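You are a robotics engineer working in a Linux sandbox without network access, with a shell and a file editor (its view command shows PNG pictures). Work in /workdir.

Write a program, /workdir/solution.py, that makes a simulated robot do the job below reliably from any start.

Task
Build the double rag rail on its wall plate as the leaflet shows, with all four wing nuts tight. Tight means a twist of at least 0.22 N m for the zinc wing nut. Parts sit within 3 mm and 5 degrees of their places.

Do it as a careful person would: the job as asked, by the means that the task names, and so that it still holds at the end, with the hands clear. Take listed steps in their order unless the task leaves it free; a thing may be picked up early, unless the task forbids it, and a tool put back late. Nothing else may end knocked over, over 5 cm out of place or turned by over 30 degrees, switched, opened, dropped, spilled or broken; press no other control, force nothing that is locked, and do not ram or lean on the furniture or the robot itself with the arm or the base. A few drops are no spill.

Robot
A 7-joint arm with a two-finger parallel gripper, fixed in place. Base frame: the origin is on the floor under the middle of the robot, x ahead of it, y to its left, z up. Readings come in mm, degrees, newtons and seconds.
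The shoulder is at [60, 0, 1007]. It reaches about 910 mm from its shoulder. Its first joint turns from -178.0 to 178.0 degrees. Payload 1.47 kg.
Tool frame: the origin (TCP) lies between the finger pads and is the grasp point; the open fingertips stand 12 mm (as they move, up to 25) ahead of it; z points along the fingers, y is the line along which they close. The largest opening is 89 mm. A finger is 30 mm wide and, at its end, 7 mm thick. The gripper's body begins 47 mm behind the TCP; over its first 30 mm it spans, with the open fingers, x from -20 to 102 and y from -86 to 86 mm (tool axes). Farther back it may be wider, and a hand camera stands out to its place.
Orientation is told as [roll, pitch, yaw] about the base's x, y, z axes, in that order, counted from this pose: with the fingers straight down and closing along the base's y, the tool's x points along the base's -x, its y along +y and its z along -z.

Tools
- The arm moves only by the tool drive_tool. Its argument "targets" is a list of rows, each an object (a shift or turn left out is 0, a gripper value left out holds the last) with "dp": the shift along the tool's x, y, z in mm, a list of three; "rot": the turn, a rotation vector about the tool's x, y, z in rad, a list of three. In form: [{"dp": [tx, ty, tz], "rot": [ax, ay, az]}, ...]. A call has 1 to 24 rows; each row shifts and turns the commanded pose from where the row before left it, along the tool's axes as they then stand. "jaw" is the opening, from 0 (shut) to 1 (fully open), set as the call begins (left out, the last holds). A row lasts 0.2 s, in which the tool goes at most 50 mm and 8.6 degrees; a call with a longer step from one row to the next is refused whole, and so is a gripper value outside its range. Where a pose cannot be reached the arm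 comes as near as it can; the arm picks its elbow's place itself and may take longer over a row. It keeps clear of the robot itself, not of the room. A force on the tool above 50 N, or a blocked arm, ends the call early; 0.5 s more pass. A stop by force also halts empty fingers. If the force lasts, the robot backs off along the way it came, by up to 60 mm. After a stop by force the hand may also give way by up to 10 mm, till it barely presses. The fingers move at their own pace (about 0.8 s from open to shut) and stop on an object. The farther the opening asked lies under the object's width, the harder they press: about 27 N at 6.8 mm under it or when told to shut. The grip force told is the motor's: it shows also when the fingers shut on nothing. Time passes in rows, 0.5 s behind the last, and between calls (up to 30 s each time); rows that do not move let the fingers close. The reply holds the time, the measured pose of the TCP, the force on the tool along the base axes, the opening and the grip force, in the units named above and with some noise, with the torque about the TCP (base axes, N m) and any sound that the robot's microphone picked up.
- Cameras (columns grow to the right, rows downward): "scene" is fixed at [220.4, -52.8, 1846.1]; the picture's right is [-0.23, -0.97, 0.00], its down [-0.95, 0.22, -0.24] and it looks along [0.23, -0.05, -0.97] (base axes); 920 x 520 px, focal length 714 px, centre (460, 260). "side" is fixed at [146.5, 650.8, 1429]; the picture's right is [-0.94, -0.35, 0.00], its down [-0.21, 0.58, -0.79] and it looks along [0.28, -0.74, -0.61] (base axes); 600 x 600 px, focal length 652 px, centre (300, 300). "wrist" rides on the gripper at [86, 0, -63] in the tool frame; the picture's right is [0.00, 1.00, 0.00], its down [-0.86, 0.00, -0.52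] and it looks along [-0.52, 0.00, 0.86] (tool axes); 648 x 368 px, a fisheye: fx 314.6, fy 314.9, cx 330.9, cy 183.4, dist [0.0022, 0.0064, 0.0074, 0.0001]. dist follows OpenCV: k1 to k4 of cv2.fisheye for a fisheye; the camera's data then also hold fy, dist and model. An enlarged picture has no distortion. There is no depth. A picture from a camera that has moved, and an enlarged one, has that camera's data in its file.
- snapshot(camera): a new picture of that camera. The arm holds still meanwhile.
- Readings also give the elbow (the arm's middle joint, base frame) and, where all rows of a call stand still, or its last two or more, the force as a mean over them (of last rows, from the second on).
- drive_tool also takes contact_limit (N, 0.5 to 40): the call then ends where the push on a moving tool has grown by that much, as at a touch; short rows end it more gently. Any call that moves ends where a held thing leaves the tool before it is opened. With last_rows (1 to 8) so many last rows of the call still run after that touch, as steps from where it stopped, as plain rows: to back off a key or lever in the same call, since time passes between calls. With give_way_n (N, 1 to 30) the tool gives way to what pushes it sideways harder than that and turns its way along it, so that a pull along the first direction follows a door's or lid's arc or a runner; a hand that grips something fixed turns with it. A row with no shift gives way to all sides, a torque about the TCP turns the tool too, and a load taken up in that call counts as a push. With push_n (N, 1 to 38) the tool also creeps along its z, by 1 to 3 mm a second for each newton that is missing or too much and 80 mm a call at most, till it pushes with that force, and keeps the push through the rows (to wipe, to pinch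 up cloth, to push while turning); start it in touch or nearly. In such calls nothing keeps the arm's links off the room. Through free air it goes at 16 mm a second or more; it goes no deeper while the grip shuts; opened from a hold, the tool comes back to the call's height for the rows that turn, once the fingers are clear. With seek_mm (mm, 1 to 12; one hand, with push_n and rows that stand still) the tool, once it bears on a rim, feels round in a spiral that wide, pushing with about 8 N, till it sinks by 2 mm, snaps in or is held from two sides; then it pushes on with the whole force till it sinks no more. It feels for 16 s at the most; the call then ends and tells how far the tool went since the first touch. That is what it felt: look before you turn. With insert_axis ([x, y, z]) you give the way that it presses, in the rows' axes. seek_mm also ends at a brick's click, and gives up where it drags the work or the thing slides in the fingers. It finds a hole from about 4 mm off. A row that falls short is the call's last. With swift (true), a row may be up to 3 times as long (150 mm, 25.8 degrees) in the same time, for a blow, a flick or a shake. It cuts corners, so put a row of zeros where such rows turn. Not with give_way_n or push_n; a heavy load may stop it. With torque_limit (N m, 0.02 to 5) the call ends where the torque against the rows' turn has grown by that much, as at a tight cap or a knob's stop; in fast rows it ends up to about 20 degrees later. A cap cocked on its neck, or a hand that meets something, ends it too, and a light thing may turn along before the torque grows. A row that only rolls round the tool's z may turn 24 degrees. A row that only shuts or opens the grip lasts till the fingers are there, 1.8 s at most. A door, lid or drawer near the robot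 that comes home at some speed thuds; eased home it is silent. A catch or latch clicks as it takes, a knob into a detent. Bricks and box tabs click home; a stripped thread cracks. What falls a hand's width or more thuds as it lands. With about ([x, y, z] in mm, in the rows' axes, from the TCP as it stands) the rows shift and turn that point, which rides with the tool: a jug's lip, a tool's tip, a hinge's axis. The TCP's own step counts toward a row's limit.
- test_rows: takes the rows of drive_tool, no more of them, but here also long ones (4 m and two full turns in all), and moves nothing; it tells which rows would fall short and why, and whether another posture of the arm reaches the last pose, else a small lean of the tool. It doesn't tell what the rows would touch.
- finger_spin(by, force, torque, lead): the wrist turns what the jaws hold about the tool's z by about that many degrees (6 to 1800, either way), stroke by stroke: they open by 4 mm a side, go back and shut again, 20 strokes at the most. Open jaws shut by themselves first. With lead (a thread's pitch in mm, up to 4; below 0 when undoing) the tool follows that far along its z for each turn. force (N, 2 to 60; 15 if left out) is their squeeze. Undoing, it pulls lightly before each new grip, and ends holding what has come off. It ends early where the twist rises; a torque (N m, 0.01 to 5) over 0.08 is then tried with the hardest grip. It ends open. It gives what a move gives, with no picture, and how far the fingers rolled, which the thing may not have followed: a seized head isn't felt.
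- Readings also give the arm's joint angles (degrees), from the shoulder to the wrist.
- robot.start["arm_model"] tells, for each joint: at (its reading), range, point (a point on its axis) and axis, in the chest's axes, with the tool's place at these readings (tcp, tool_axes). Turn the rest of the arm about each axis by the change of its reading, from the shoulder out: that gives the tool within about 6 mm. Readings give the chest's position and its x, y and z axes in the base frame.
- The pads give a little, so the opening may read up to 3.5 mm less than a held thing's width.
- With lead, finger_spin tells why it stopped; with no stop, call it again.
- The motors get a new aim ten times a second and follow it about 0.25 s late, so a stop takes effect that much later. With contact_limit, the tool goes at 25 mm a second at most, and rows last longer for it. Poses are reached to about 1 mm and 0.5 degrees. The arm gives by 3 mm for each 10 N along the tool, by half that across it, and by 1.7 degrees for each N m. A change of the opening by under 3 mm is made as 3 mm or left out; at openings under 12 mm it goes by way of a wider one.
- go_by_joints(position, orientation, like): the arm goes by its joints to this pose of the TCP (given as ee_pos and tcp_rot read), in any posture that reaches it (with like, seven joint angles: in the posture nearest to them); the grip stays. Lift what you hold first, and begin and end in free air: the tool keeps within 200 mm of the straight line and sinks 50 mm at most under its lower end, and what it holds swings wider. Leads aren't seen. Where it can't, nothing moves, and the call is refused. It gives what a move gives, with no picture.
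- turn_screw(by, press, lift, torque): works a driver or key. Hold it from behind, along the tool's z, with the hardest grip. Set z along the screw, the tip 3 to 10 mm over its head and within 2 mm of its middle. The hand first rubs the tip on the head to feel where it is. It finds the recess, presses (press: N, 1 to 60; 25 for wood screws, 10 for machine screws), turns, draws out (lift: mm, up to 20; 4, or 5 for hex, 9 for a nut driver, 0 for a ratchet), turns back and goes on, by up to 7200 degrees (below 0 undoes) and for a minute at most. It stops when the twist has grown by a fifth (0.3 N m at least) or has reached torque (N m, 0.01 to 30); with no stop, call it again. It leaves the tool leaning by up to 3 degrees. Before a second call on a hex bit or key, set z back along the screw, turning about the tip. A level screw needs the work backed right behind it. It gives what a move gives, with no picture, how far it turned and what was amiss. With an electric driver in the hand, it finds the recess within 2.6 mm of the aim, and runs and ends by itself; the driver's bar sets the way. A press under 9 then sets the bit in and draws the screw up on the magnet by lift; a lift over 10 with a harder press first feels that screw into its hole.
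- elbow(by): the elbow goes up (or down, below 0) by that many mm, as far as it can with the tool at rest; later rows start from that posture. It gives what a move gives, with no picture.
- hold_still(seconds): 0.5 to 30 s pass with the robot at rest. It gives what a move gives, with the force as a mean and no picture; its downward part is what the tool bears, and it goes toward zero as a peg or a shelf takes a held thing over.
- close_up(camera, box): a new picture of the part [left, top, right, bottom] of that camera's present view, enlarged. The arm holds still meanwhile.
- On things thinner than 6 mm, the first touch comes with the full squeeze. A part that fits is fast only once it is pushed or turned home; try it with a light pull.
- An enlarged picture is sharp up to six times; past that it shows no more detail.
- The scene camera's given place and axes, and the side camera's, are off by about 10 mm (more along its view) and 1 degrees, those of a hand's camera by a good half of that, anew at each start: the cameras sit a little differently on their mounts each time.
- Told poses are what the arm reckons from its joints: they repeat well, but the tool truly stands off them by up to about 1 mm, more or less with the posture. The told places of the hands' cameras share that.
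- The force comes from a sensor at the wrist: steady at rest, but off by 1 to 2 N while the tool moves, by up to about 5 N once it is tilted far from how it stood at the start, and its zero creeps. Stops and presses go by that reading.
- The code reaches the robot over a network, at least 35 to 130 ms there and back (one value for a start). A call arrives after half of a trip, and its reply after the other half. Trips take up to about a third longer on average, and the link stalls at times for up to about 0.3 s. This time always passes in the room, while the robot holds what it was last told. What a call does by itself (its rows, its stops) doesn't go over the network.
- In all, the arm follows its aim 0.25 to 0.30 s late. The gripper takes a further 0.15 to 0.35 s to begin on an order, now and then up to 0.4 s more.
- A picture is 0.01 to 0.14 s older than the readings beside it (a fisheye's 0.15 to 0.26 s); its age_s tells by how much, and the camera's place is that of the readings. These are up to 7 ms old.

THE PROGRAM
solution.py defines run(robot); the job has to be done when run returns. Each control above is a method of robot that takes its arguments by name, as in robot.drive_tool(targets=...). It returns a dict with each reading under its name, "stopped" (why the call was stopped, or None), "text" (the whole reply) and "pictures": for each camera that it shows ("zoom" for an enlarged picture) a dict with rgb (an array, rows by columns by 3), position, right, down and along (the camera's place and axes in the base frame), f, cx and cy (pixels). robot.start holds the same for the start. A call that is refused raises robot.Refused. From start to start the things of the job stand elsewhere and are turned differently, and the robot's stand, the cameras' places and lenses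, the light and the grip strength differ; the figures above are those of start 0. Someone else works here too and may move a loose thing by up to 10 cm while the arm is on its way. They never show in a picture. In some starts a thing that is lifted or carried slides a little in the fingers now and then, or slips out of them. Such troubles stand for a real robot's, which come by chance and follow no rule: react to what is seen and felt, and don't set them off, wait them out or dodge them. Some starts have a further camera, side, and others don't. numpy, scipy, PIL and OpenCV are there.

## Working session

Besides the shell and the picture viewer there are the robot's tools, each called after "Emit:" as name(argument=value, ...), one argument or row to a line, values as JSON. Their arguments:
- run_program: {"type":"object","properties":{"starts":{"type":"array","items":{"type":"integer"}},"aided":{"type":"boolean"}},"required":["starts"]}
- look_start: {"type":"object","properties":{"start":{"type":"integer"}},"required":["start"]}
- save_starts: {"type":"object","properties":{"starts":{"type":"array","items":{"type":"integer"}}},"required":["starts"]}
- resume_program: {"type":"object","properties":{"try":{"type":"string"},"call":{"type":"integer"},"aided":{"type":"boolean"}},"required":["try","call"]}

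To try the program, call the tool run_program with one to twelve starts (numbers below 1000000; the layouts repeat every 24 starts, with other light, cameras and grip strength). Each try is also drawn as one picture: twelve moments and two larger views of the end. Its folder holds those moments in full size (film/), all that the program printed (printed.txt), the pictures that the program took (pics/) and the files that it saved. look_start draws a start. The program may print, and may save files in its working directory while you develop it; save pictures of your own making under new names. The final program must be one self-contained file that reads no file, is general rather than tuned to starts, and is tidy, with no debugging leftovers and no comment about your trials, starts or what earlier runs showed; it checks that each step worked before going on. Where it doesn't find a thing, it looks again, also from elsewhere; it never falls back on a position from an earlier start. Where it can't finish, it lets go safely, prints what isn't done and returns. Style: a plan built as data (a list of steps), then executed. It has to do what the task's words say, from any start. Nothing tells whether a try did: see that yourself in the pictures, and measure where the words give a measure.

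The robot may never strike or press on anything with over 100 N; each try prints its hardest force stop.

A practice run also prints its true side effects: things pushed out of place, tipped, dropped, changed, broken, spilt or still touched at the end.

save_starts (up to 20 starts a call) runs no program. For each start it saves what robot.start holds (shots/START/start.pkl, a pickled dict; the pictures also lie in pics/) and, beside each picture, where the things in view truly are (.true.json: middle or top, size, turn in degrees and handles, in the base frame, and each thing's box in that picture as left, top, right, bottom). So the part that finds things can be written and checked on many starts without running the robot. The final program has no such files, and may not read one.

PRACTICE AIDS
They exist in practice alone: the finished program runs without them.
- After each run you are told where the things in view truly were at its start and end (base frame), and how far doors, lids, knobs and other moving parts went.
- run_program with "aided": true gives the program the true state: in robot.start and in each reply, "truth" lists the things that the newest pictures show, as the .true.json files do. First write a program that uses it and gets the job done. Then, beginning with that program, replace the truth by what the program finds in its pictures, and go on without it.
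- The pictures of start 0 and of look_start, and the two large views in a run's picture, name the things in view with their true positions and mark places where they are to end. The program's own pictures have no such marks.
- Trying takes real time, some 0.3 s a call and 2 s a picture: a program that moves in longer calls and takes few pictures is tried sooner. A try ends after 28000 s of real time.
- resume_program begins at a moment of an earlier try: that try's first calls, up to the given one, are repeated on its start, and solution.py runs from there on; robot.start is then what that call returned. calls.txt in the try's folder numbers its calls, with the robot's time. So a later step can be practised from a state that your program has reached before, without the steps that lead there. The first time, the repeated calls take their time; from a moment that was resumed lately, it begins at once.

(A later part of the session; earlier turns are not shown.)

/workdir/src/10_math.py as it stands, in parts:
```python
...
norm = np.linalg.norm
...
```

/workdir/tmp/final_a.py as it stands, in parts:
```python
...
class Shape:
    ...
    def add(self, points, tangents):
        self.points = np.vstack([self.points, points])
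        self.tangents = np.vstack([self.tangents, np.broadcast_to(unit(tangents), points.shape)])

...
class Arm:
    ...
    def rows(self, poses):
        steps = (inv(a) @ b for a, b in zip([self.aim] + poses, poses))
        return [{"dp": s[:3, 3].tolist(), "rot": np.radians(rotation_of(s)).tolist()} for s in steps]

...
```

```bash
cd /workdir && cat src/72_find.py | grep -v "^ *LOG(" ; sed -n 106,175p src/80_build.py | grep -v "^ *LOG("
```

```text
# ---------------------------------------------------------------------------
# Finding the board, the plate and the parts
# ---------------------------------------------------------------------------

GOOD_FIT, FAIR_FIT = 0.42, 0.31


class Finder(Mover):
    def get_bearings(self):
        """Finds the board and the plate, and learns from the plate how the camera sits on the hand."""
        for angle in (10, -20, 40):
            point = self.arm.shoulder * [1, 1, 0] + bearing(angle) * 400 + Z * BOARD_Z
            self.travel_to_one_of(self.eye.overhead(point, height, angle) for height in (520, 470))
            score, board = find_board(self.eye.look(point, 700), self.arm.shoulder)
            if score > 0.55:
                break
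        else:
            raise Setback("the board is not to be seen")
        board = facing_away(board)
        views = self.tiles(board)
        survey = Survey(views, board)
        self.scene.chart, self.scene.clutter = survey.chart, survey.clutter()
        self.scene.plate = self.calibrate(facing_away(survey.plate()))
        for view in views:
            view.camera = view.tool @ self.eye.mount
        guesses = [board @ shift([x, y, 0]) @ turn(Z * yaw)
                   for x in (-27, -9, 9, 27) for y in (-12, 12) for yaw in (-2, 0, 2)]
        self.scene.board, _ = best(fit(BOARD, T, views, (14, 9, 6, 4, 2.5, 1.5), (60, 60, 0.01, 0.01, 0.01, 10))
                                   for T in guesses)
        self.take_stock(views)
        if len(self.scene.parts) < sum(KIT.values()):
            self.take_stock(self.tiles(self.scene.board))

    def tiles(self, board):
        """Views straight down on the board, from end to end, and each time from other places."""
        views, away, offset = [], heading(board[:3, 1]), next(self.tile_offsets)
        for x in (-345, -115, 115, 345):
            point = apply(board, np.add([x, 10, 0], offset))
            self.travel_to_one_of(self.eye.overhead(point, height, away + swerve)
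                                  for height in (450, 390) for swerve in (0, 25, -25))
            views.append(self.eye.look(point, 270))
        return views

    def calibrate(self, plate):
        side = min((-1, 1), key=lambda s: norm(apply(plate, X * s * STUD_X) - self.arm.shoulder))
        foot = shift([side * STUD_X, 0, 45])
        sightings = []
        for angle, tip in ((0, 28), (-100, 0), (-90, 28), (0, 0), (90, 28), (100, 0)):
            point = (plate @ foot)[:3, 3]
            self.go_and_face(point, heading(plate[:3, 1]) + angle, 215, tip)
            view = self.eye.look(point, 85)
            guesses = [T @ turn(Z * yaw, foot[:3, 3]) for T in along_sight(plate, view, range(-48, 49, 6))
                       for yaw in (-2.5, 0, 2.5)]
            seen, score = best(fits(PLATE, guesses, [view], 35, 10))
            if score > 0.55:
                sightings.append((view.tool, inv(view.camera) @ seen))
        while len(sightings) >= 4:
            plate, misses = self.eye.calibrate(sightings, apply(foot, corners((55, 100, 60))))
            if misses.max() < 0.8:
                return plate
            del sightings[misses.argmax()]
        raise Setback("the wall plate is not to be seen clearly")

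    def take_stock(self, views):
        """Finds the loose parts: spots on the tiles, each looked at closely unless it is known already."""
        scene = self.scene
        survey = Survey(views, scene.board)
        scene.chart, scene.clutter = survey.chart, survey.clutter()
        known = [part for part in scene.parts if not part.built and count(part.kind, scene.parts) <= KIT[part.kind]]
        scene.parts = [part for part in scene.parts if part.built]
        for x in (-STUD_X, STUD_X):
            survey.strike(apply(scene.plate @ shift([x, 0, 52]), corners((56, 116, 66))), views)
        for part in scene.parts:
            survey.strike(part.outline, views)
        for colour in dict.fromkeys(kind.colour for kind in KIT):
            alike = [part for part in known if part.kind.colour == colour]
            missing = (sum(KIT[kind] for kind in KIT if kind.colour == colour)
                       - sum(part.kind.colour == colour for part in scene.parts))
            found = self.confirm(colour, [scene.grounded(T, colour) for T in survey.spots(colour, missing + 4)], alike)
            new = (part for part in found if all(norm(part.place - other.place) > 8 for other in scene.parts))
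            for part in itertools.islice(new, max(missing, 0)):
                scene.parts.append(part)
                survey.strike(part.outline, views)
        if len(scene.parts) == sum(KIT.values()):
            del scene.lost[:-1]

    def confirm(self, colour, spots, known):
        """Yields the parts of a colour that lie at the spots or where parts were known.

        Should that not be enough, it looks more widely there and where parts were lost; doubtful parts come last.
        """
        leads, doubtful = [], []
        for spot in spots + [flat(part.pose) for part in known]:
            same = [part for part in known if 0 < norm((part.place - spot[:3, 3])[:2]) < 10]
            part, score = (same[0], 1.0) if same else self.examine(colour, spot, NEAR)
            if score > GOOD_FIT:
                yield part
            else:
                leads.append((-score, spot))
                doubtful += [(-score, part)] * int(score > FAIR_FIT)
        for part in (part for part in self.scene.lost if part.kind.colour == colour):
            leads += [(-FAIR_FIT, self.scene.grounded(part.pose, colour)), (-FAIR_FIT, flat(part.pose))]
        for spot in cheapest(leads):
            part, score = self.examine(colour, spot, WIDE)
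            if score > GOOD_FIT:
                yield part
            doubtful += [(-score, part)] * int(score > FAIR_FIT)
        yield from cheapest(doubtful)

    def examine(self, colour, spot, radius):
        """Looks from two sides at where a part of this colour seems to lie; returns the best fit and its score."""
        point, radial = spot[:3, 3], self.radial(spot[:3, 3])
        size = next(kind.size for kind in KIT if kind.colour == colour)
        lengthwise = radial + wrap(2 * (heading(spot[:3, 0]) - radial)) / 2
        across = lengthwise - math.copysign(75, lengthwise - radial)
        stations = {"small": ((radial - 35, LOOK_DISTANCE, 20), (radial + 45, LOOK_DISTANCE, 0)),
                    "capped": ((lengthwise, 300, 25), (across, 300, 0))
                    }.get(colour, ((lengthwise, LOOK_DISTANCE, 15), (across, LOOK_DISTANCE, 0)))
        views = []
        for station in stations:
            self.go_and_face(point, *station)
            views.append(self.look_at(apply(spot, corners(size)), radius + 1))
        part, score = self.scene.identify(colour, spot, views, radius)
        if score > 0.2 and norm((part.place - point)[:2]) > radius / 2:     # it may lie farther off still
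            part, score = best([(part, score), self.scene.identify(colour, flat(part.pose), views, NEAR)])
        return part, score

    def find_again(self, part):
        """Looks anew at a part that may have moved a little."""
        self.scene.parts.remove(part)
        for radius in (NEAR, WIDE):
            found, score = self.examine(part.kind.colour, flat(part.pose), radius)
            if score > FAIR_FIT and found.kind is part.kind:
                self.scene.parts.append(found)
                return found
        raise Setback(f"the {part.kind.name} is not where it was")

    def sight_plate(self, side):
        """Measures the plate afresh by one of its feet, from where the hand is; tells whether it was seen."""
        foot = apply(self.scene.plate @ shift([side * STUD_X, 0, 52]), corners((55, 115, 66)))
        view = self.look_at(foot, 5, plate=False)
        if self.held:
            view.solids += self.held.kind.shape.solids_at(view.tool @ self.grip)
        known, slack = self.scene.plate, (10, 10, 0.5, 0.15, 0.15, 3)
        sight, (_, slid) = foot.mean(0) - view.camera[:3, 3], view.slide(PLATE, known, 12)
        slid = shift(sight * (known[2, 3] - slid[2, 3]) / sight[2]) @ slid      # the plate keeps its height
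        T, score = fit(PLATE, known, [view], FINE[1:], slack)
        other, better = fit(PLATE, slid, [view], FINE, slack)
        if better > score + 0.03:
            T, score = other, better
        if score > 0.5:
            self.scene.move_plate(T)
        return score > 0.5

    def find_plate_again(self, views):
        """Looks for the plate where it was, and then where the tiles show it."""
        known = self.scene.plate
        shown = shift(Z * (known[2, 3] - BOARD_Z)) @ Survey(views, self.scene.board).plate()
        shown = shown if np.dot(shown[:3, 0], known[:3, 0]) > 0 else shown @ turn(Z * 180)
        for guess, side in itertools.product((known, shown), (-1, 1)):
            self.scene.move_plate(guess)
            self.go_and_face(apply(guess, [side * STUD_X, 0, 45]), heading(guess[:3, 1]), 215, 15)
            if self.sight_plate(side):
                return
        self.scene.move_plate(known)
        raise Setback("the wall plate is not to be seen clearly")



    def seat_block(self, part):
        """Looks whether a block lies on its seat; if that is in doubt, presses it down and feels its height."""
        kind = part.kind
        view = self.look_at(part.outline, 12, part)
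        seen, score = fit(kind.shape, part.pose, [view], FINE, (1, 1, 5, 3, 3, 1))
        if score > 0.62 and norm(seen[:3, 3] - part.place) < 2.2 and norm(rotation_of(seen @ inv(part.pose))) < 2.5:
            return
        top = part.place + Z * (kind.size[2] / 2 + tip_reach(0))
        tools = [upright_tool(top, heading(part.pose[:3, 0]) + yaw) for yaw in range(0, 360, 90)]
        tool = max(tools, key=lambda T: min(self.scene.room([shift(Z * 3) @ T], 0, part), 1) - 5 * self.arm.strain(T))
        self.travel(self.lifted(tool))
        self.arm.jaws(0)
        height = self.lower(shift(-Z * 4) @ tool, limit=12.0) - 4
        self.rise()
        if height < -3:
            self.scene.lose(part)
        if abs(height) > 3:
            raise Setback(f"the {kind.name} is not on its seat")

    def bar_offset(self, bar):
        """How far a built-in bar is seen off its seat, along the plate; None if it is not seen in its grooves."""
        along = self.scene.plate[:3, 0]
        for tip, guess, span in ((20, 0, 27), (0, 0, 27), (35, 0, 27), (20, -36, 9), (20, 36, 9)):
            views = []
            for x in (-CAP_X, CAP_X):
                cap = bar.place + along * (x + guess)
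                self.go_and_face(cap, heading(self.scene.plate[:3, 1]), 200, tip)
                self.sight_plate(math.copysign(1, x))
                views.append(self.look_at(cap, 45, bar))
            seen, score = best(fit(BAR.shape, shift(along * x) @ bar.pose, views, FINE, (5, 5, 0.1, 0.05, 0.05, 3))
                               for x in range(guess - span, guess + span + 1, 3))
            off = (seen[:3, 3] - bar.place) @ self.scene.plate[:3, :3]
            shades = [view.shade(seen[:3, 3] + along * x + Z * 9 + 6 * spokes(Z, 16))
                      for view, x in zip(views, (-CAP_X, CAP_X))]
            if score > 0.2 and max(shades) < 0.53 and abs(off[1]) < 4:
                return off[0]
        return None

    def centre_bar(self, spot):
        """Slides a bar along its grooves until it stands out alike at both ends."""
        arm, bar = self.arm, self.scene.built_at(BAR, spot)
        for _ in range(5):
            off = self.bar_offset(bar)
            if off is None:
                break
            if abs(off) < 1.3:
                return
            way = self.scene.plate[:3, 0] * off
            tools = (upright_tool(bar.place + way + Z * 18, heading(way) + yaw) for yaw in (0, 180))
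            tool = min(tools, key=lambda T: arm.strain(T) + abs(arm.polar(T)[5]) / 300)
            self.travel(self.lifted(tool))
            arm.jaws(27)
            arm.trim(shift(Z * 20) @ tool)
            if self.lower(tool, limit=5.0) > 2:
                raise Setback("the fingers met something beside the rail bar")
            arm.jaws(0)
            self.lower(shift(-way) @ tool, limit=10.0)
            arm.jaws(27)
            self.rise()
        if not self.scene.built_at(CLAMP, FEET["left"]):    # it can still be taken out and laid in anew
            self.scene.lose(bar)
        raise Setback("the rail bar does not lie rightly in its grooves")
```

Emit:
run_program(
  starts=[200,201,202,203,204,205,206,207,208,209,210,211],
)

```text
start 200: the program ran to its end; ended at 1958 s after 1293 calls; force stops 0; side effects: none; picture: runs/041_start200/film.png
truly, at the start (base frame, mm): wall plate middle [510.0, -70.0, 791.0], turned -90.0 degrees; spacer block middle [539.0, 158.0, 759.0], turned 90.0 degrees; lower saddle middle [515.0, 202.0, 756.0], turned -90.0 degrees; upper clamp middle [613.0, 251.0, 747.0], turned -5.0 degrees; steel strap middle [378.0, 265.0, 760.0], turned -90.0 degrees; rail bar middle [398.0, -70.0, 760.0], turned -90.0 degrees; spacer block middle [515.0, -462.0, 756.0], turned -111.0 degrees; lower saddle middle [317.0, -334.0, 756.0], turned 87.0 degrees; upper clamp middle [337.0, -262.0, 756.0], turned 89.0 degrees; steel strap middle [378.0, -405.0, 760.0], turned -90.0 degrees; rail bar middle [340.0, -70.0, 760.0], turned -90.0 degrees; zinc wing nut middle [392.0, 324.0, 748.0], turned -168.0 degrees; zinc wing nut middle [285.0, 133.0, 748.0], turned 111.0 degrees; zinc wing nut middle [607.0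, -12.0, 748.0], turned 111.0 degrees; zinc wing nut middle [524.0, -364.0, 757.0], turned -155.0 degrees; rail board middle [450.0, -70.0, 749.0], turned -90.0 degrees
truly, at the end (base frame, mm): wall plate middle [508.0, -70.0, 791.0], turned -91.0 degrees; spacer block middle [510.0, 40.0, 780.0], turned 89.0 degrees; lower saddle middle [510.0, 40.0, 797.0], turned -90.0 degrees; upper clamp middle [507.0, -181.0, 812.0], turned -91.0 degrees; steel strap middle [510.0, 40.0, 822.0], turned -91.0 degrees; rail bar middle [529.0, -71.0, 805.0], turned -91.0 degrees; spacer block middle [508.0, -180.0, 780.0], turned -91.0 degrees; lower saddle middle [508.0, -180.0, 797.0], turned 89.0 degrees; upper clamp middle [510.0, 41.0, 812.0], turned 89.0 degrees; steel strap middle [507.0, -181.0, 822.0], turned -91.0 degrees; rail bar middle [489.0, -69.0, 805.0], turned -91.0 degrees; zinc wing nut middle [464.0, -179.0, 834.0], turned -15.0 degrees; zinc wing nut middle [550.0, -180.0, 834.0], turned -6.0 degrees; zinc wing nut middle [466.0, 41.0, 834.0], turned 14.0 degrees; zinc wing nut middle [552.0, 40.0, 834.0], turned -169.0 degrees; rag rail leaflet middle [745.0, -66.0, 873.0], turned -90.0 degrees
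Could not screw on the near right wing nut: the fingers met something beside the wing nut.
The rag rail is built, and all four wing nuts are tight.

start 201: the program ran to its end; ended at 2239 s after 1418 calls; force stops 0; side effects: none; picture: runs/041_start201/film.png
truly, at the start (base frame, mm): wall plate middle [410.0, 382.0, 791.0], turned -45.0 degrees; spacer block middle [265.0, 534.0, 759.0], turned -45.0 degrees; lower saddle middle [117.0, 404.0, 756.0], turned 145.0 degrees; upper clamp middle [147.0, 661.0, 755.0], turned -156.0 degrees; steel strap middle [80.0, 525.0, 760.0], turned -45.0 degrees; rail bar middle [331.0, 303.0, 760.0], turned -45.0 degrees; spacer block middle [713.0, 158.0, 759.0], turned 39.0 degrees; lower saddle middle [492.0, 182.0, 756.0], turned 134.0 degrees; upper clamp middle [606.0, 193.0, 756.0], turned -45.0 degrees; steel strap middle [554.0, 52.0, 760.0], turned -45.0 degrees; rail bar middle [290.0, 262.0, 760.0], turned -45.0 degrees; zinc wing nut middle [14.0, 545.0, 748.0], turned 129.0 degrees; zinc wing nut middle [78.0, 592.0, 748.0], turned 25.0 degrees; zinc wing nut middle [634.0, 68.0, 748.0], turned -162.0 degrees; zinc wing nut middle [537.0, 124.0, 757.0], turned -172.0 degrees
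truly, at the end (base frame, mm): wall plate middle [409.0, 381.0, 791.0], turned -45.0 degrees; spacer block middle [487.0, 304.0, 780.0], turned -46.0 degrees; lower saddle middle [332.0, 460.0, 797.0], turned 135.0 degrees; upper clamp middle [486.0, 303.0, 812.0], turned 135.0 degrees; steel strap middle [486.0, 303.0, 822.0], turned -45.0 degrees; rail bar middle [424.0, 396.0, 805.0], turned -45.0 degrees; spacer block middle [333.0, 460.0, 780.0], turned 135.0 degrees; lower saddle middle [487.0, 303.0, 797.0], turned 135.0 degrees; upper clamp middle [333.0, 459.0, 812.0], turned -46.0 degrees; steel strap middle [333.0, 459.0, 822.0], turned -46.0 degrees; rail bar middle [395.0, 368.0, 805.0], turned -45.0 degrees; zinc wing nut middle [517.0, 333.0, 834.0], turned 180.0 degrees; zinc wing nut middle [456.0, 273.0, 834.0], turned -138.0 degrees; zinc wing nut middle [362.0, 490.0, 834.0], turned -130.0 degrees; zinc wing nut middle [301.0, 429.0, 834.0], turned -93.0 degrees; rail board middle [368.0, 340.0, 749.0], turned -45.0 degrees
Could not screw on the far left wing nut: the wing nut turned in the fingers.
Could not screw on the near right wing nut: the wing nut slipped out of the fingers.
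The rag rail is built, and all four wing nuts are tight.

start 202: the program ran to its end; ended at 1831 s after 1207 calls; force stops 0; side effects: none; picture: runs/041_start202/film.png
truly, at the start (base frame, mm): wall plate middle [465.0, 396.0, 791.0], turned 138.0 degrees; spacer block middle [167.0, 630.0, 759.0], turned -141.0 degrees; lower saddle middle [287.0, 683.0, 756.0], turned 13.0 degrees; upper clamp middle [146.0, 487.0, 756.0], turned -35.0 degrees; steel strap middle [113.0, 555.0, 760.0], turned -45.0 degrees; rail bar middle [269.0, 250.0, 751.0], turned 134.0 degrees; spacer block middle [740.0, 142.0, 753.0], turned 166.0 degrees; lower saddle middle [593.0, 264.0, 756.0], turned -45.0 degrees; upper clamp middle [606.0, 214.0, 756.0], turned 136.0 degrees; steel strap middle [584.0, 79.0, 760.0], turned -45.0 degrees; rail bar middle [321.0, 290.0, 760.0], turned -45.0 degrees; zinc wing nut middle [357.0, 343.0, 757.0], turned -17.0 degrees; zinc wing nut middle [50.0, 566.0, 748.0], turned -147.0 degrees; zinc wing nut middle [404.0, 304.0, 757.0], turned -7.0 degrees; zinc wing nut middle [500.0, 51.0, 750.0], turned 132.0 degrees; rail board middle [399.0, 367.0, 749.0], turned -45.0 degrees
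truly, at the end (base frame, mm): wall plate middle [462.0, 396.0, 791.0], turned 137.0 degrees; spacer block middle [381.0, 471.0, 780.0], turned 137.0 degrees; lower saddle middle [543.0, 321.0, 797.0], turned -43.0 degrees; upper clamp middle [382.0, 470.0, 812.0], turned -43.0 degrees; steel strap middle [543.0, 321.0, 822.0], turned -43.0 degrees; rail bar middle [448.0, 381.0, 805.0], turned -43.0 degrees; spacer block middle [543.0, 322.0, 780.0], turned -43.0 degrees; lower saddle middle [381.0, 471.0, 797.0], turned -43.0 degrees; upper clamp middle [543.0, 321.0, 812.0], turned 137.0 degrees; steel strap middle [382.0, 470.0, 822.0], turned -43.0 degrees; rail bar middle [475.0, 411.0, 805.0], turned 137.0 degrees; zinc wing nut middle [410.0, 502.0, 834.0], turned -112.0 degrees; zinc wing nut middle [572.0, 353.0, 834.0], turned 43.0 degrees; zinc wing nut middle [352.0, 439.0, 834.0], turned 66.0 degrees; zinc wing nut middle [514.0, 289.0, 834.0], turned -135.0 degrees; rail board middle [399.0, 367.0, 749.0], turned -45.0 degrees
Could not put on the right upper clamp: the fingers missed the upper clamp.
The rag rail is built, and all four wing nuts are tight.

start 203: the program ran to its end; ended at 1872 s after 1274 calls; force stops 0; side effects: none; picture: runs/041_start203/film.png
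truly, at the start (base frame, mm): wall plate middle [556.0, 303.0, 791.0], turned -45.0 degrees; spacer block middle [425.0, 441.0, 759.0], turned -50.0 degrees; lower saddle middle [419.0, 529.0, 756.0], turned -36.0 degrees; upper clamp middle [352.0, 639.0, 753.0], turned 104.0 degrees; steel strap middle [227.0, 450.0, 760.0], turned -45.0 degrees; rail bar middle [441.0, 260.0, 760.0], turned 136.0 degrees; spacer block middle [739.0, 75.0, 759.0], turned -45.0 degrees; lower saddle middle [584.0, 54.0, 756.0], turned -14.0 degrees; upper clamp middle [695.0, 142.0, 756.0], turned -17.0 degrees; steel strap middle [697.0, -28.0, 760.0], turned -45.0 degrees; rail bar middle [435.0, 184.0, 760.0], turned -45.0 degrees; zinc wing nut middle [149.0, 401.0, 748.0], turned -72.0 degrees; zinc wing nut middle [256.0, 324.0, 756.0], turned 81.0 degrees; zinc wing nut middle [834.0, 163.0, 748.0], turned 118.0 degrees; zinc wing nut middle [490.0, 63.0, 748.0], turned 45.0 degrees
truly, at the end (base frame, mm): wall plate middle [559.0, 307.0, 791.0], turned -47.0 degrees; spacer block middle [635.0, 227.0, 780.0], turned -47.0 degrees; lower saddle middle [484.0, 388.0, 797.0], turned -47.0 degrees; upper clamp middle [635.0, 227.0, 812.0], turned 132.0 degrees; steel strap middle [634.0, 227.0, 822.0], turned -48.0 degrees; rail bar middle [574.0, 321.0, 805.0], turned 133.0 degrees; spacer block middle [485.0, 387.0, 780.0], turned -47.0 degrees; lower saddle middle [635.0, 227.0, 797.0], turned -47.0 degrees; upper clamp middle [485.0, 387.0, 812.0], turned -47.0 degrees; steel strap middle [485.0, 388.0, 822.0], turned -46.0 degrees; rail bar middle [544.0, 294.0, 805.0], turned -47.0 degrees; zinc wing nut middle [603.0, 197.0, 834.0], turned 26.0 degrees; zinc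 wing nut middle [452.0, 358.0, 834.0], turned -127.0 degrees; zinc wing nut middle [515.0, 417.0, 834.0], turned -151.0 degrees; zinc wing nut middle [666.0, 256.0, 834.0], turned 27.0 degrees; rail board middle [516.0, 267.0, 749.0], turned -46.0 degrees
Could not screw on the near left wing nut: the wing nut turned in the fingers.
The rag rail is built, and all four wing nuts are tight.

start 204: the program ran to its end; ended at 1798 s after 1211 calls; force stops 0; side effects: none; picture: runs/041_start204/film.png
truly, at the start (base frame, mm): wall plate middle [545.0, 230.0, 791.0], turned -45.0 degrees; spacer block middle [401.0, 383.0, 759.0], turned -45.0 degrees; lower saddle middle [280.0, 296.0, 756.0], turned 39.0 degrees; upper clamp middle [360.0, 509.0, 756.0], turned -26.0 degrees; steel strap middle [215.0, 375.0, 760.0], turned -45.0 degrees; rail bar middle [466.0, 151.0, 760.0], turned -45.0 degrees; spacer block middle [824.0, -7.0, 759.0], turned 47.0 degrees; lower saddle middle [721.0, 118.0, 756.0], turned -25.0 degrees; upper clamp middle [740.0, 41.0, 756.0], turned -45.0 degrees; steel strap middle [687.0, -101.0, 760.0], turned -45.0 degrees; rail bar middle [424.0, 110.0, 760.0], turned -45.0 degrees; zinc wing nut middle [206.0, 446.0, 748.0], turned 60.0 degrees; zinc wing nut middle [270.0, 508.0, 748.0], turned -169.0 degrees; zinc wing nut middle [663.0, -11.0, 757.0], turned -75.0 degrees; zinc wing nut middle [581.0, -115.0, 748.0], turned 6.0 degrees
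truly, at the end (base frame, mm): wall plate middle [544.0, 229.0, 791.0], turned -46.0 degrees; spacer block middle [622.0, 150.0, 780.0], turned -46.0 degrees; lower saddle middle [622.0, 150.0, 797.0], turned -46.0 degrees; upper clamp middle [622.0, 150.0, 812.0], turned -45.0 degrees; steel strap middle [467.0, 308.0, 822.0], turned -45.0 degrees; rail bar middle [559.0, 243.0, 805.0], turned -46.0 degrees; spacer block middle [466.0, 307.0, 780.0], turned 134.0 degrees; lower saddle middle [467.0, 307.0, 797.0], turned -46.0 degrees; upper clamp middle [468.0, 307.0, 812.0], turned -46.0 degrees; steel strap middle [622.0, 150.0, 822.0], turned -46.0 degrees; rail bar middle [530.0, 215.0, 805.0], turned -45.0 degrees; zinc wing nut middle [590.0, 120.0, 834.0], turned -161.0 degrees; zinc wing nut middle [497.0, 338.0, 834.0], turned 44.0 degrees; zinc wing nut middle [436.0, 278.0, 834.0], turned -139.0 degrees; zinc wing nut middle [651.0, 181.0, 834.0], turned -154.0 degrees; rail board middle [503.0, 188.0, 749.0], turned -45.0 degrees
The rag rail is built, and all four wing nuts are tight.

start 205: the program ran to its end; ended at 2142 s after 1362 calls; force stops 0; side effects: none; picture: runs/041_start205/film.png
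truly, at the start (base frame, mm): wall plate middle [510.0, -70.0, 791.0], turned -90.0 degrees; spacer block middle [515.0, 140.0, 759.0], turned -90.0 degrees; lower saddle middle [437.0, 214.0, 756.0], turned 78.0 degrees; upper clamp middle [301.0, 171.0, 756.0], turned 131.0 degrees; steel strap middle [378.0, 265.0, 760.0], turned -90.0 degrees; rail bar middle [291.0, -45.0, 756.0], turned 84.0 degrees; spacer block middle [549.0, -450.0, 758.0], turned 75.0 degrees; lower saddle middle [515.0, -280.0, 756.0], turned -90.0 degrees; upper clamp middle [515.0, -342.0, 756.0], turned -90.0 degrees; steel strap middle [378.0, -405.0, 760.0], turned -90.0 degrees; rail bar middle [340.0, -70.0, 760.0], turned -90.0 degrees; zinc wing nut middle [602.0, 171.0, 748.0], turned -103.0 degrees; zinc wing nut middle [411.0, 16.0, 757.0], turned 58.0 degrees; zinc wing nut middle [335.0, -363.0, 757.0], turned -167.0 degrees; zinc wing nut middle [357.0, -460.0, 748.0], turned 169.0 degrees; rail board middle [450.0, -70.0, 749.0], turned -90.0 degrees
truly, at the end (base frame, mm): wall plate middle [509.0, -69.0, 791.0], turned -90.0 degrees; spacer block middle [511.0, 42.0, 780.0], turned -90.0 degrees; lower saddle middle [509.0, -180.0, 797.0], turned 90.0 degrees; upper clamp middle [510.0, 40.0, 812.0], turned 90.0 degrees; steel strap middle [509.0, -179.0, 822.0], turned -91.0 degrees; rail bar middle [529.0, -69.0, 805.0], turned 90.0 degrees; spacer block middle [508.0, -180.0, 780.0], turned 90.0 degrees; lower saddle middle [510.0, 41.0, 797.0], turned -90.0 degrees; upper clamp middle [509.0, -180.0, 812.0], turned -91.0 degrees; steel strap middle [510.0, 40.0, 822.0], turned -90.0 degrees; rail bar middle [490.0, -69.0, 805.0], turned -90.0 degrees;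 zinc wing nut middle [551.0, -179.0, 834.0], turned -9.0 degrees; zinc wing nut middle [553.0, 41.0, 834.0], turned 12.0 degrees; zinc wing nut middle [467.0, 41.0, 834.0], turned -161.0 degrees; zinc wing nut middle [465.0, -179.0, 834.0], turned -21.0 degrees; rail board middle [450.0, -70.0, 749.0], turned -90.0 degrees
Could not lay in the near rail bar: the rail bar is not where it was.
The rag rail is built, and all four wing nuts are tight.

start 206: the program ran to its end; ended at 1776 s after 1204 calls; force stops 0; side effects: none; picture: runs/041_start206/film.png
truly, at the start (base frame, mm): wall plate middle [445.0, 344.0, 791.0], turned -47.0 degrees; spacer block middle [244.0, 647.0, 759.0], turned -37.0 degrees; lower saddle middle [313.0, 621.0, 755.0], turned -26.0 degrees; upper clamp middle [151.0, 605.0, 753.0], turned -137.0 degrees; steel strap middle [119.0, 497.0, 760.0], turned -47.0 degrees; rail bar middle [364.0, 267.0, 760.0], turned -47.0 degrees; spacer block middle [692.0, 40.0, 757.0], turned -139.0 degrees; lower saddle middle [600.0, 174.0, 756.0], turned 131.0 degrees; upper clamp middle [636.0, 150.0, 756.0], turned -47.0 degrees; steel strap middle [580.0, 10.0, 760.0], turned -47.0 degrees; rail bar middle [322.0, 227.0, 760.0], turned -47.0 degrees; zinc wing nut middle [151.0, 404.0, 757.0], turned 75.0 degrees; zinc wing nut middle [115.0, 375.0, 748.0], turned -38.0 degrees; zinc wing nut middle [447.0, 103.0, 757.0], turned 120.0 degrees; zinc wing nut middle [433.0, 63.0, 757.0], turned 151.0 degrees; rail board middle [402.0, 303.0, 749.0], turned -47.0 degrees
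truly, at the end (base frame, mm): wall plate middle [443.0, 343.0, 791.0], turned -48.0 degrees; spacer block middle [519.0, 262.0, 780.0], turned -48.0 degrees; lower saddle middle [518.0, 262.0, 797.0], turned -48.0 degrees; upper clamp middle [518.0, 262.0, 812.0], turned 132.0 degrees; steel strap middle [518.0, 262.0, 822.0], turned -48.0 degrees; rail bar middle [458.0, 357.0, 805.0], turned -48.0 degrees; spacer block middle [370.0, 425.0, 780.0], turned -47.0 degrees; lower saddle middle [369.0, 424.0, 797.0], turned 132.0 degrees; upper clamp middle [370.0, 424.0, 812.0], turned -47.0 degrees; steel strap middle [370.0, 424.0, 822.0], turned -48.0 degrees; rail bar middle [429.0, 330.0, 805.0], turned -48.0 degrees; zinc wing nut middle [401.0, 453.0, 834.0], turned 59.0 degrees; zinc wing nut middle [549.0, 291.0, 834.0], turned 35.0 degrees; zinc wing nut middle [486.0, 233.0, 834.0], turned -154.0 degrees; zinc wing nut middle [337.0, 395.0, 834.0], turned -114.0 degrees; rag rail leaflet middle [630.0, 510.0, 873.0], turned -50.0 degrees
The rag rail is built, and all four wing nuts are tight.

start 207: the program ran to its end; ended at 2298 s after 1491 calls; force stops 0; side effects: none; picture: runs/041_start207/film.png
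truly, at the start (base frame, mm): wall plate middle [552.0, 240.0, 791.0], turned -45.0 degrees; spacer block middle [404.0, 373.0, 759.0], turned -56.0 degrees; lower saddle middle [400.0, 472.0, 756.0], turned -25.0 degrees; upper clamp middle [351.0, 554.0, 756.0], turned -52.0 degrees; steel strap middle [221.0, 384.0, 760.0], turned -45.0 degrees; rail bar middle [472.0, 161.0, 760.0], turned -45.0 degrees; spacer block middle [853.0, -16.0, 756.0], turned -22.0 degrees; lower saddle middle [636.0, -30.0, 756.0], turned -138.0 degrees; upper clamp middle [749.0, 22.0, 756.0], turned -180.0 degrees; steel strap middle [695.0, -90.0, 760.0], turned -45.0 degrees; rail bar middle [431.0, 120.0, 760.0], turned -45.0 degrees; zinc wing nut middle [258.0, 488.0, 748.0], turned 32.0 degrees; zinc wing nut middle [224.0, 308.0, 757.0], turned 52.0 degrees; zinc wing nut middle [457.0, 29.0, 748.0], turned -28.0 degrees; zinc wing nut middle [588.0, -111.0, 748.0], turned -121.0 degrees; rail board middle [509.0, 198.0, 749.0], turned -45.0 degrees
truly, at the end (base frame, mm): wall plate middle [551.0, 239.0, 791.0], turned -46.0 degrees; spacer block middle [475.0, 318.0, 780.0], turned -45.0 degrees; lower saddle middle [629.0, 160.0, 797.0], turned -46.0 degrees; upper clamp middle [475.0, 318.0, 812.0], turned -46.0 degrees; steel strap middle [629.0, 160.0, 822.0], turned -46.0 degrees; rail bar middle [537.0, 225.0, 805.0], turned -46.0 degrees; spacer block middle [628.0, 161.0, 780.0], turned -46.0 degrees; lower saddle middle [475.0, 318.0, 797.0], turned -46.0 degrees; upper clamp middle [629.0, 160.0, 812.0], turned 134.0 degrees; steel strap middle [475.0, 318.0, 822.0], turned -46.0 degrees; rail bar middle [567.0, 253.0, 805.0], turned -46.0 degrees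; zinc wing nut middle [598.0, 130.0, 834.0], turned 32.0 degrees; zinc wing nut middle [444.0, 287.0, 834.0], turned 43.0 degrees; zinc wing nut middle [505.0, 347.0, 834.0], turned 44.0 degrees; zinc wing nut middle [659.0, 190.0, 834.0], turned -157.0 degrees; rail board middle [510.0, 198.0, 749.0], turned -45.0 degrees
Could not screw on the near left wing nut: the fingers missed the wing nut.
Could not screw on the far right wing nut: the wing nut slipped out of the fingers.
The rag rail is built, and all four wing nuts are tight.

start 208: the program ran to its end; ended at 1885 s after 1298 calls; force stops 0; side effects: none; picture: runs/041_start208/film.png
truly, at the start (base frame, mm): wall plate middle [411.0, 363.0, 791.0], turned -46.0 degrees; spacer block middle [268.0, 517.0, 759.0], turned -46.0 degrees; lower saddle middle [283.0, 605.0, 756.0], turned -48.0 degrees; upper clamp middle [195.0, 681.0, 756.0], turned 104.0 degrees; steel strap middle [83.0, 511.0, 760.0], turned -46.0 degrees; rail bar middle [321.0, 293.0, 760.0], turned -47.0 degrees; spacer block middle [666.0, 159.0, 759.0], turned -49.0 degrees; lower saddle middle [562.0, 216.0, 756.0], turned -46.0 degrees; upper clamp middle [605.0, 172.0, 756.0], turned -46.0 degrees; steel strap middle [551.0, 31.0, 760.0], turned -46.0 degrees; rail bar middle [290.0, 244.0, 760.0], turned -46.0 degrees; zinc wing nut middle [-11.0, 487.0, 748.0], turned -37.0 degrees; zinc wing nut middle [100.0, 472.0, 757.0], turned -148.0 degrees; zinc wing nut middle [472.0, 114.0, 757.0], turned 29.0 degrees; zinc wing nut middle [459.0, 51.0, 757.0], turned -70.0 degrees; rail board middle [369.0, 321.0, 749.0], turned -46.0 degrees
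truly, at the end (base frame, mm): wall plate middle [410.0, 364.0, 791.0], turned -46.0 degrees; spacer block middle [486.0, 285.0, 780.0], turned 134.0 degrees; lower saddle middle [486.0, 285.0, 797.0], turned -47.0 degrees; upper clamp middle [486.0, 285.0, 812.0], turned 133.0 degrees; steel strap middle [486.0, 285.0, 822.0], turned -46.0 degrees; rail bar middle [425.0, 378.0, 805.0], turned -46.0 degrees; spacer block middle [335.0, 444.0, 780.0], turned -46.0 degrees; lower saddle middle [334.0, 443.0, 797.0], turned -46.0 degrees; upper clamp middle [335.0, 443.0, 812.0], turned -46.0 degrees; steel strap middle [335.0, 443.0, 822.0], turned -46.0 degrees; rail bar middle [395.0, 350.0, 805.0], turned -46.0 degrees; zinc wing nut middle [517.0, 314.0, 834.0], turned 39.0 degrees; zinc wing nut middle [454.0, 254.0, 834.0], turned 37.0 degrees; zinc wing nut middle [303.0, 414.0, 834.0], turned -112.0 degrees; zinc wing nut middle [365.0, 473.0, 834.0], turned -115.0 degrees; rail board middle [369.0, 321.0, 749.0], turned -46.0 degrees
Could not put on the right spacer block: the spacer block slipped out of the fingers.
Could not screw on the far left wing nut: the wing nut has rolled.
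Could not screw on the near right wing nut: the wing nut has rolled.
The rag rail is built, and all four wing nuts are tight.

start 209: the program ran to its end; ended at 1786 s after 1244 calls; force stops 0; side effects: none; picture: runs/041_start209/film.png
truly, at the start (base frame, mm): wall plate middle [534.0, -150.0, 791.0], turned 93.0 degrees; spacer block middle [515.0, 61.0, 759.0], turned -91.0 degrees; lower saddle middle [516.0, 123.0, 756.0], turned -91.0 degrees; upper clamp middle [599.0, 219.0, 756.0], turned 37.0 degrees; steel strap middle [380.0, 188.0, 760.0], turned -91.0 degrees; rail bar middle [395.0, -147.0, 760.0], turned -91.0 degrees; spacer block middle [567.0, -528.0, 759.0], turned -11.0 degrees; lower saddle middle [510.0, -359.0, 756.0], turned -91.0 degrees; upper clamp middle [352.0, -413.0, 756.0], turned -104.0 degrees; steel strap middle [371.0, -482.0, 760.0], turned -91.0 degrees; rail bar middle [346.0, -212.0, 760.0], turned 84.0 degrees; zinc wing nut middle [364.0, 103.0, 757.0], turned 124.0 degrees; zinc wing nut middle [290.0, -48.0, 748.0], turned -88.0 degrees; zinc wing nut middle [399.0, -543.0, 748.0], turned 109.0 degrees; zinc wing nut middle [409.0, -330.0, 757.0], turned -121.0 degrees; rail board middle [447.0, -148.0, 749.0], turned -91.0 degrees
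truly, at the end (base frame, mm): wall plate middle [532.0, -150.0, 791.0], turned 93.0 degrees; spacer block middle [538.0, -260.0, 780.0], turned -88.0 degrees; lower saddle middle [538.0, -260.0, 797.0], turned -88.0 degrees; upper clamp middle [528.0, -40.0, 812.0], turned 93.0 degrees; steel strap middle [538.0, -260.0, 822.0], turned -87.0 degrees; rail bar middle [513.0, -151.0, 805.0], turned -87.0 degrees; spacer block middle [528.0, -40.0, 780.0], turned 93.0 degrees; lower saddle middle [528.0, -40.0, 797.0], turned -87.0 degrees; upper clamp middle [538.0, -260.0, 812.0], turned -88.0 degrees; steel strap middle [528.0, -41.0, 822.0], turned -87.0 degrees; rail bar middle [553.0, -148.0, 805.0], turned 93.0 degrees; zinc wing nut middle [570.0, -38.0, 834.0], turned 4.0 degrees; zinc wing nut middle [494.0, -262.0, 834.0], turned 161.0 degrees; zinc wing nut middle [580.0, -258.0, 834.0], turned 156.0 degrees; zinc wing nut middle [484.0, -42.0, 834.0], turned -169.0 degrees; rag rail leaflet middle [774.0, -136.0, 873.0], turned -87.0 degrees
Could not put on the left spacer block: the fingers met something beside the spacer block.
The rag rail is built, and all four wing nuts are tight.

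start 210: the program ran to its end; ended at 1806 s after 1235 calls; force stops 0; side effects: none; picture: runs/041_start210/film.png
truly, at the start (base frame, mm): wall plate middle [456.0, -194.0, 791.0], turned -93.0 degrees; spacer block middle [480.0, 56.0, 759.0], turned -91.0 degrees; lower saddle middle [482.0, 117.0, 756.0], turned -91.0 degrees; upper clamp middle [472.0, 192.0, 756.0], turned 52.0 degrees; steel strap middle [347.0, 184.0, 760.0], turned -91.0 degrees; rail bar middle [358.0, -152.0, 760.0], turned -91.0 degrees; spacer block middle [502.0, -533.0, 759.0], turned -60.0 degrees; lower saddle middle [460.0, -383.0, 756.0], turned -88.0 degrees; upper clamp middle [468.0, -426.0, 756.0], turned -91.0 degrees; steel strap middle [330.0, -486.0, 760.0], turned -91.0 degrees; rail bar middle [297.0, -119.0, 760.0], turned -93.0 degrees; zinc wing nut middle [259.0, 103.0, 748.0], turned 84.0 degrees; zinc wing nut middle [479.0, 0.0, 757.0], turned -3.0 degrees; zinc wing nut middle [240.0, -331.0, 748.0], turned 96.0 degrees; zinc wing nut middle [249.0, -423.0, 750.0], turned 61.0 degrees; rail board middle [410.0, -153.0, 749.0], turned -91.0 degrees
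truly, at the end (base frame, mm): wall plate middle [451.0, -195.0, 791.0], turned -93.0 degrees; spacer block middle [445.0, -305.0, 780.0], turned -93.0 degrees; lower saddle middle [445.0, -305.0, 797.0], turned -93.0 degrees; upper clamp middle [445.0, -305.0, 812.0], turned 87.0 degrees; steel strap middle [457.0, -85.0, 822.0], turned -93.0 degrees; rail bar middle [432.0, -194.0, 805.0], turned -93.0 degrees; spacer block middle [457.0, -85.0, 780.0], turned -93.0 degrees; lower saddle middle [457.0, -86.0, 797.0], turned -93.0 degrees; upper clamp middle [457.0, -85.0, 812.0], turned -93.0 degrees; steel strap middle [444.0, -305.0, 822.0], turned -92.0 degrees; rail bar middle [471.0, -196.0, 805.0], turned -93.0 degrees; zinc wing nut middle [488.0, -308.0, 834.0], turned 153.0 degrees; zinc wing nut middle [500.0, -88.0, 834.0], turned -3.0 degrees; zinc wing nut middle [402.0, -303.0, 834.0], turned -47.0 degrees; zinc wing nut middle [414.0, -83.0, 834.0], turned 89.0 degrees; rail board middle [410.0, -153.0, 749.0], turned -91.0 degrees
The rag rail is built, and all four wing nuts are tight.

start 211: the program ran to its end; ended at 1845 s after 1282 calls; force stops 0; side effects: none; picture: runs/041_start211/film.png
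truly, at the start (base frame, mm): wall plate middle [516.0, 276.0, 791.0], turned -45.0 degrees; spacer block middle [384.0, 524.0, 759.0], turned 106.0 degrees; lower saddle middle [279.0, 582.0, 755.0], turned 49.0 degrees; upper clamp middle [262.0, 375.0, 756.0], turned 81.0 degrees; steel strap middle [186.0, 419.0, 760.0], turned -45.0 degrees; rail bar middle [437.0, 197.0, 760.0], turned -45.0 degrees; spacer block middle [846.0, 49.0, 757.0], turned 37.0 degrees; lower saddle middle [701.0, 161.0, 756.0], turned 142.0 degrees; upper clamp middle [712.0, 87.0, 756.0], turned -45.0 degrees; steel strap middle [660.0, -54.0, 760.0], turned -45.0 degrees; rail bar middle [396.0, 156.0, 760.0], turned -45.0 degrees; zinc wing nut middle [374.0, 112.0, 748.0], turned -104.0 degrees; zinc wing nut middle [185.0, 334.0, 757.0], turned -19.0 degrees; zinc wing nut middle [644.0, 16.0, 757.0], turned -35.0 degrees; zinc wing nut middle [733.0, 52.0, 757.0], turned 24.0 degrees; rail board middle [474.0, 233.0, 749.0], turned -45.0 degrees
truly, at the end (base frame, mm): wall plate middle [515.0, 274.0, 791.0], turned -45.0 degrees; spacer block middle [592.0, 195.0, 780.0], turned 134.0 degrees; lower saddle middle [593.0, 196.0, 797.0], turned -45.0 degrees; upper clamp middle [593.0, 196.0, 812.0], turned 134.0 degrees; steel strap middle [439.0, 353.0, 822.0], turned -46.0 degrees; rail bar middle [530.0, 289.0, 805.0], turned -45.0 degrees; spacer block middle [439.0, 352.0, 780.0], turned 135.0 degrees; lower saddle middle [439.0, 352.0, 797.0], turned 135.0 degrees; upper clamp middle [438.0, 352.0, 812.0], turned -45.0 degrees; steel strap middle [593.0, 196.0, 822.0], turned -45.0 degrees; rail bar middle [501.0, 261.0, 805.0], turned -45.0 degrees; zinc wing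 nut middle [623.0, 226.0, 834.0], turned -148.0 degrees; zinc wing nut middle [469.0, 382.0, 834.0], turned 55.0 degrees; zinc wing nut middle [562.0, 165.0, 834.0], turned -151.0 degrees; zinc wing nut middle [408.0, 322.0, 834.0], turned -141.0 degrees; rail board middle [474.0, 233.0, 749.0], turned -45.0 degrees
Could not put on the left steel strap: the arm did not get through: stopped in row 8: the held thing left the tool; the commanded pose is now the measured one.
The rag rail is built, and all four wing nuts are tight.
```

```bash
cd /workdir && ls runs/041_start200 runs/041_start200/film && cat > tmp/meas.py <<'E'
import numpy as np, sys
# start: plate (x,y,yaw); then blocks/bars/nuts as x,y,z,yaw, in the order told
D=open(sys.argv[1]).read().strip().split('\n')
for line in D:
    name,rest=line.split(':'); rows=[[float(v) for v in r.split()] for r in rest.split(';')]
    px,py,pyaw=rows[0]; a=np.radians(pyaw); R=np.array([[np.cos(a),np.sin(a)],[-np.sin(a),np.cos(a)]])
    worst=0; wa=0; seen=set()
    for x,y,z,*yaw in rows[1:]:
        l=R@[x-px,y-py]
        goal={805:(0,20),834:(110,43)}.get(int(z),(110,0)); g=np.copysign(goal,l)+0.0
        seen.add((z,*g)); worst=max(worst,np.linalg.norm(l-g))
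        if yaw: wa=max(wa,abs((yaw[0]-pyaw+90)%180-90))
    print(name,'places filled',len(seen),'worst mm',round(worst,1),'worst deg',wa)
E
cat > tmp/e041.txt <<'E'
200: 508 -70 -91;510 40 780 89;510 40 797 -90;507 -181 812 -91;510 40 822 -91;529 -71 805 -91;508 -180 780 -91;508 -180 797 89;510 41 812 89;507 -181 822 -91;489 -69 805 -91;464 -179 834;550 -180 834;466 41 834;552 40 834
201: 409 381 -45;487 304 780 -46;332 460 797 135;486 303 812 135;486 303 822 -45;424 396 805 -45;333 460 780 135;487 303 797 135;333 459 812 -46;333 459 822 -46;395 368 805 -45;517 333 834;456 273 834;362 490 834;301 429 834
202: 462 396 137;381 471 780 137;543 321 797 -43;382 470 812 -43;543 321 822 -43;448 381 805 -43;543 322 780 -43;381 471 797 -43;543 321 812 137;382 470 822 -43;475 411 805 137;410 502 834;572 353 834;352 439 834;514 289 834
203: 559 307 -47;635 227 780 -47;484 388 797 -47;635 227 812 132;634 227 822 -48;574 321 805 133;485 387 780 -47;635 227 797 -47;485 387 812 -47;485 388 822 -46;544 294 805 -47;603 197 834;452 358 834;515 417 834;666 256 834
204: 544 229 -46;622 150 780 -46;622 150 797 -46;622 150 812 -45;467 308 822 -45;559 243 805 -46;466 307 780 134;467 307 797 -46;468 307 812 -46;622 150 822 -46;530 215 805 -45;590 120 834;497 338 834;436 278 834;651 181 834
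205: 509 -69 -90;511 42 780 -90;509 -180 797 90;510 40 812 90;509 -179 822 -91;529 -69 805 90;508 -180 780 90;510 41 797 -90;509 -180 812 -91;510 40 822 -90;490 -69 805 -90;551 -179 834;553 41 834;467 41 834;465 -179 834
206: 443 343 -48;519 262 780 -48;518 262 797 -48;518 262 812 132;518 262 822 -48;458 357 805 -48;370 425 780 -47;369 424 797 132;370 424 812 -47;370 424 822 -48;429 330 805 -48;401 453 834;549 291 834;486 233 834;337 395 834
207: 551 239 -46;475 318 780 -45;629 160 797 -46;475 318 812 -46;629 160 822 -46;537 225 805 -46;628 161 780 -46;475 318 797 -46;629 160 812 134;475 318 822 -46;567 253 805 -46;598 130 834;444 287 834;505 347 834;659 190 834
208: 410 364 -46;486 285 780 134;486 285 797 -47;486 285 812 133;486 285 822 -46;425 378 805 -46;335 444 780 -46;334 443 797 -46;335 443 812 -46;335 443 822 -46;395 350 805 -46;517 314 834;454 254 834;303 414 834;365 473 834
209: 532 -150 93;538 -260 780 -88;538 -260 797 -88;528 -40 812 93;538 -260 822 -87;513 -151 805 -87;528 -40 780 93;528 -40 797 -87;538 -260 812 -88;528 -41 822 -87;553 -148 805 93;570 -38 834;494 -262 834;580 -258 834;484 -42 834
210: 451 -195 -93;445 -305 780 -93;445 -305 797 -93;445 -305 812 87;457 -85 822 -93;432 -194 805 -93;457 -85 780 -93;457 -86 797 -93;457 -85 812 -93;444 -305 822 -92;471 -196 805 -93;488 -308 834;500 -88 834;402 -303 834;414 -83 834
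211: 515 274 -45;592 195 780 134;593 196 797 -45;593 196 812 134;439 353 822 -46;530 289 805 -45;439 352 780 135;439 352 797 135;438 352 812 -45;593 196 822 -45;501 261 805 -45;623 226 834;469 382 834;562 165 834;408 322 834
E
python3 tmp/meas.py tmp/e041.txt; python3 - <<'E'
from PIL import Image
ims=[Image.open(f'/workdir/runs/041_start{s}/film.png') for s in range(200,212)]
print(ims[0].size)
W,H=ims[0].size
out=Image.new('RGB',(3*533,4*302))
for i,im in enumerate(ims):
    out.paste(im.crop((640,618,1280,981)).resize((533,302)),((i%3)*533,(i//3)*302))
out.save('/workdir/tmp/ends041.png')
E
```

```text
runs/041_start200:
calls.txt
film
film.png
pics
printed.txt
solution.py

runs/041_start200/film:
00_0s.png
01_46s.png
02_95s.png
03_159s.png
04_295s.png
05_464s.png
06_711s.png
07_894s.png
08_1103s.png
09_1358s.png
10_1673s.png
11_1958s.png
200 places filled 14 worst mm 1.9 worst deg 1.0
201 places filled 14 worst mm 2.2 worst deg 1.0
202 places filled 14 worst mm 1.2 worst deg 0
203 places filled 14 worst mm 1.2 worst deg 1.0
204 places filled 14 worst mm 1.9 worst deg 1.0
205 places filled 14 worst mm 2.2 worst deg 1.0
206 places filled 14 worst mm 2.5 worst deg 1.0
207 places filled 14 worst mm 1.6 worst deg 1.0
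208 places filled 14 worst mm 1.8 worst deg 1.0
209 places filled 14 worst mm 2.0 worst deg 1.0
210 places filled 14 worst mm 1.3 worst deg 1.0
211 places filled 14 worst mm 2.2 worst deg 1.0
(1280, 1000)
```

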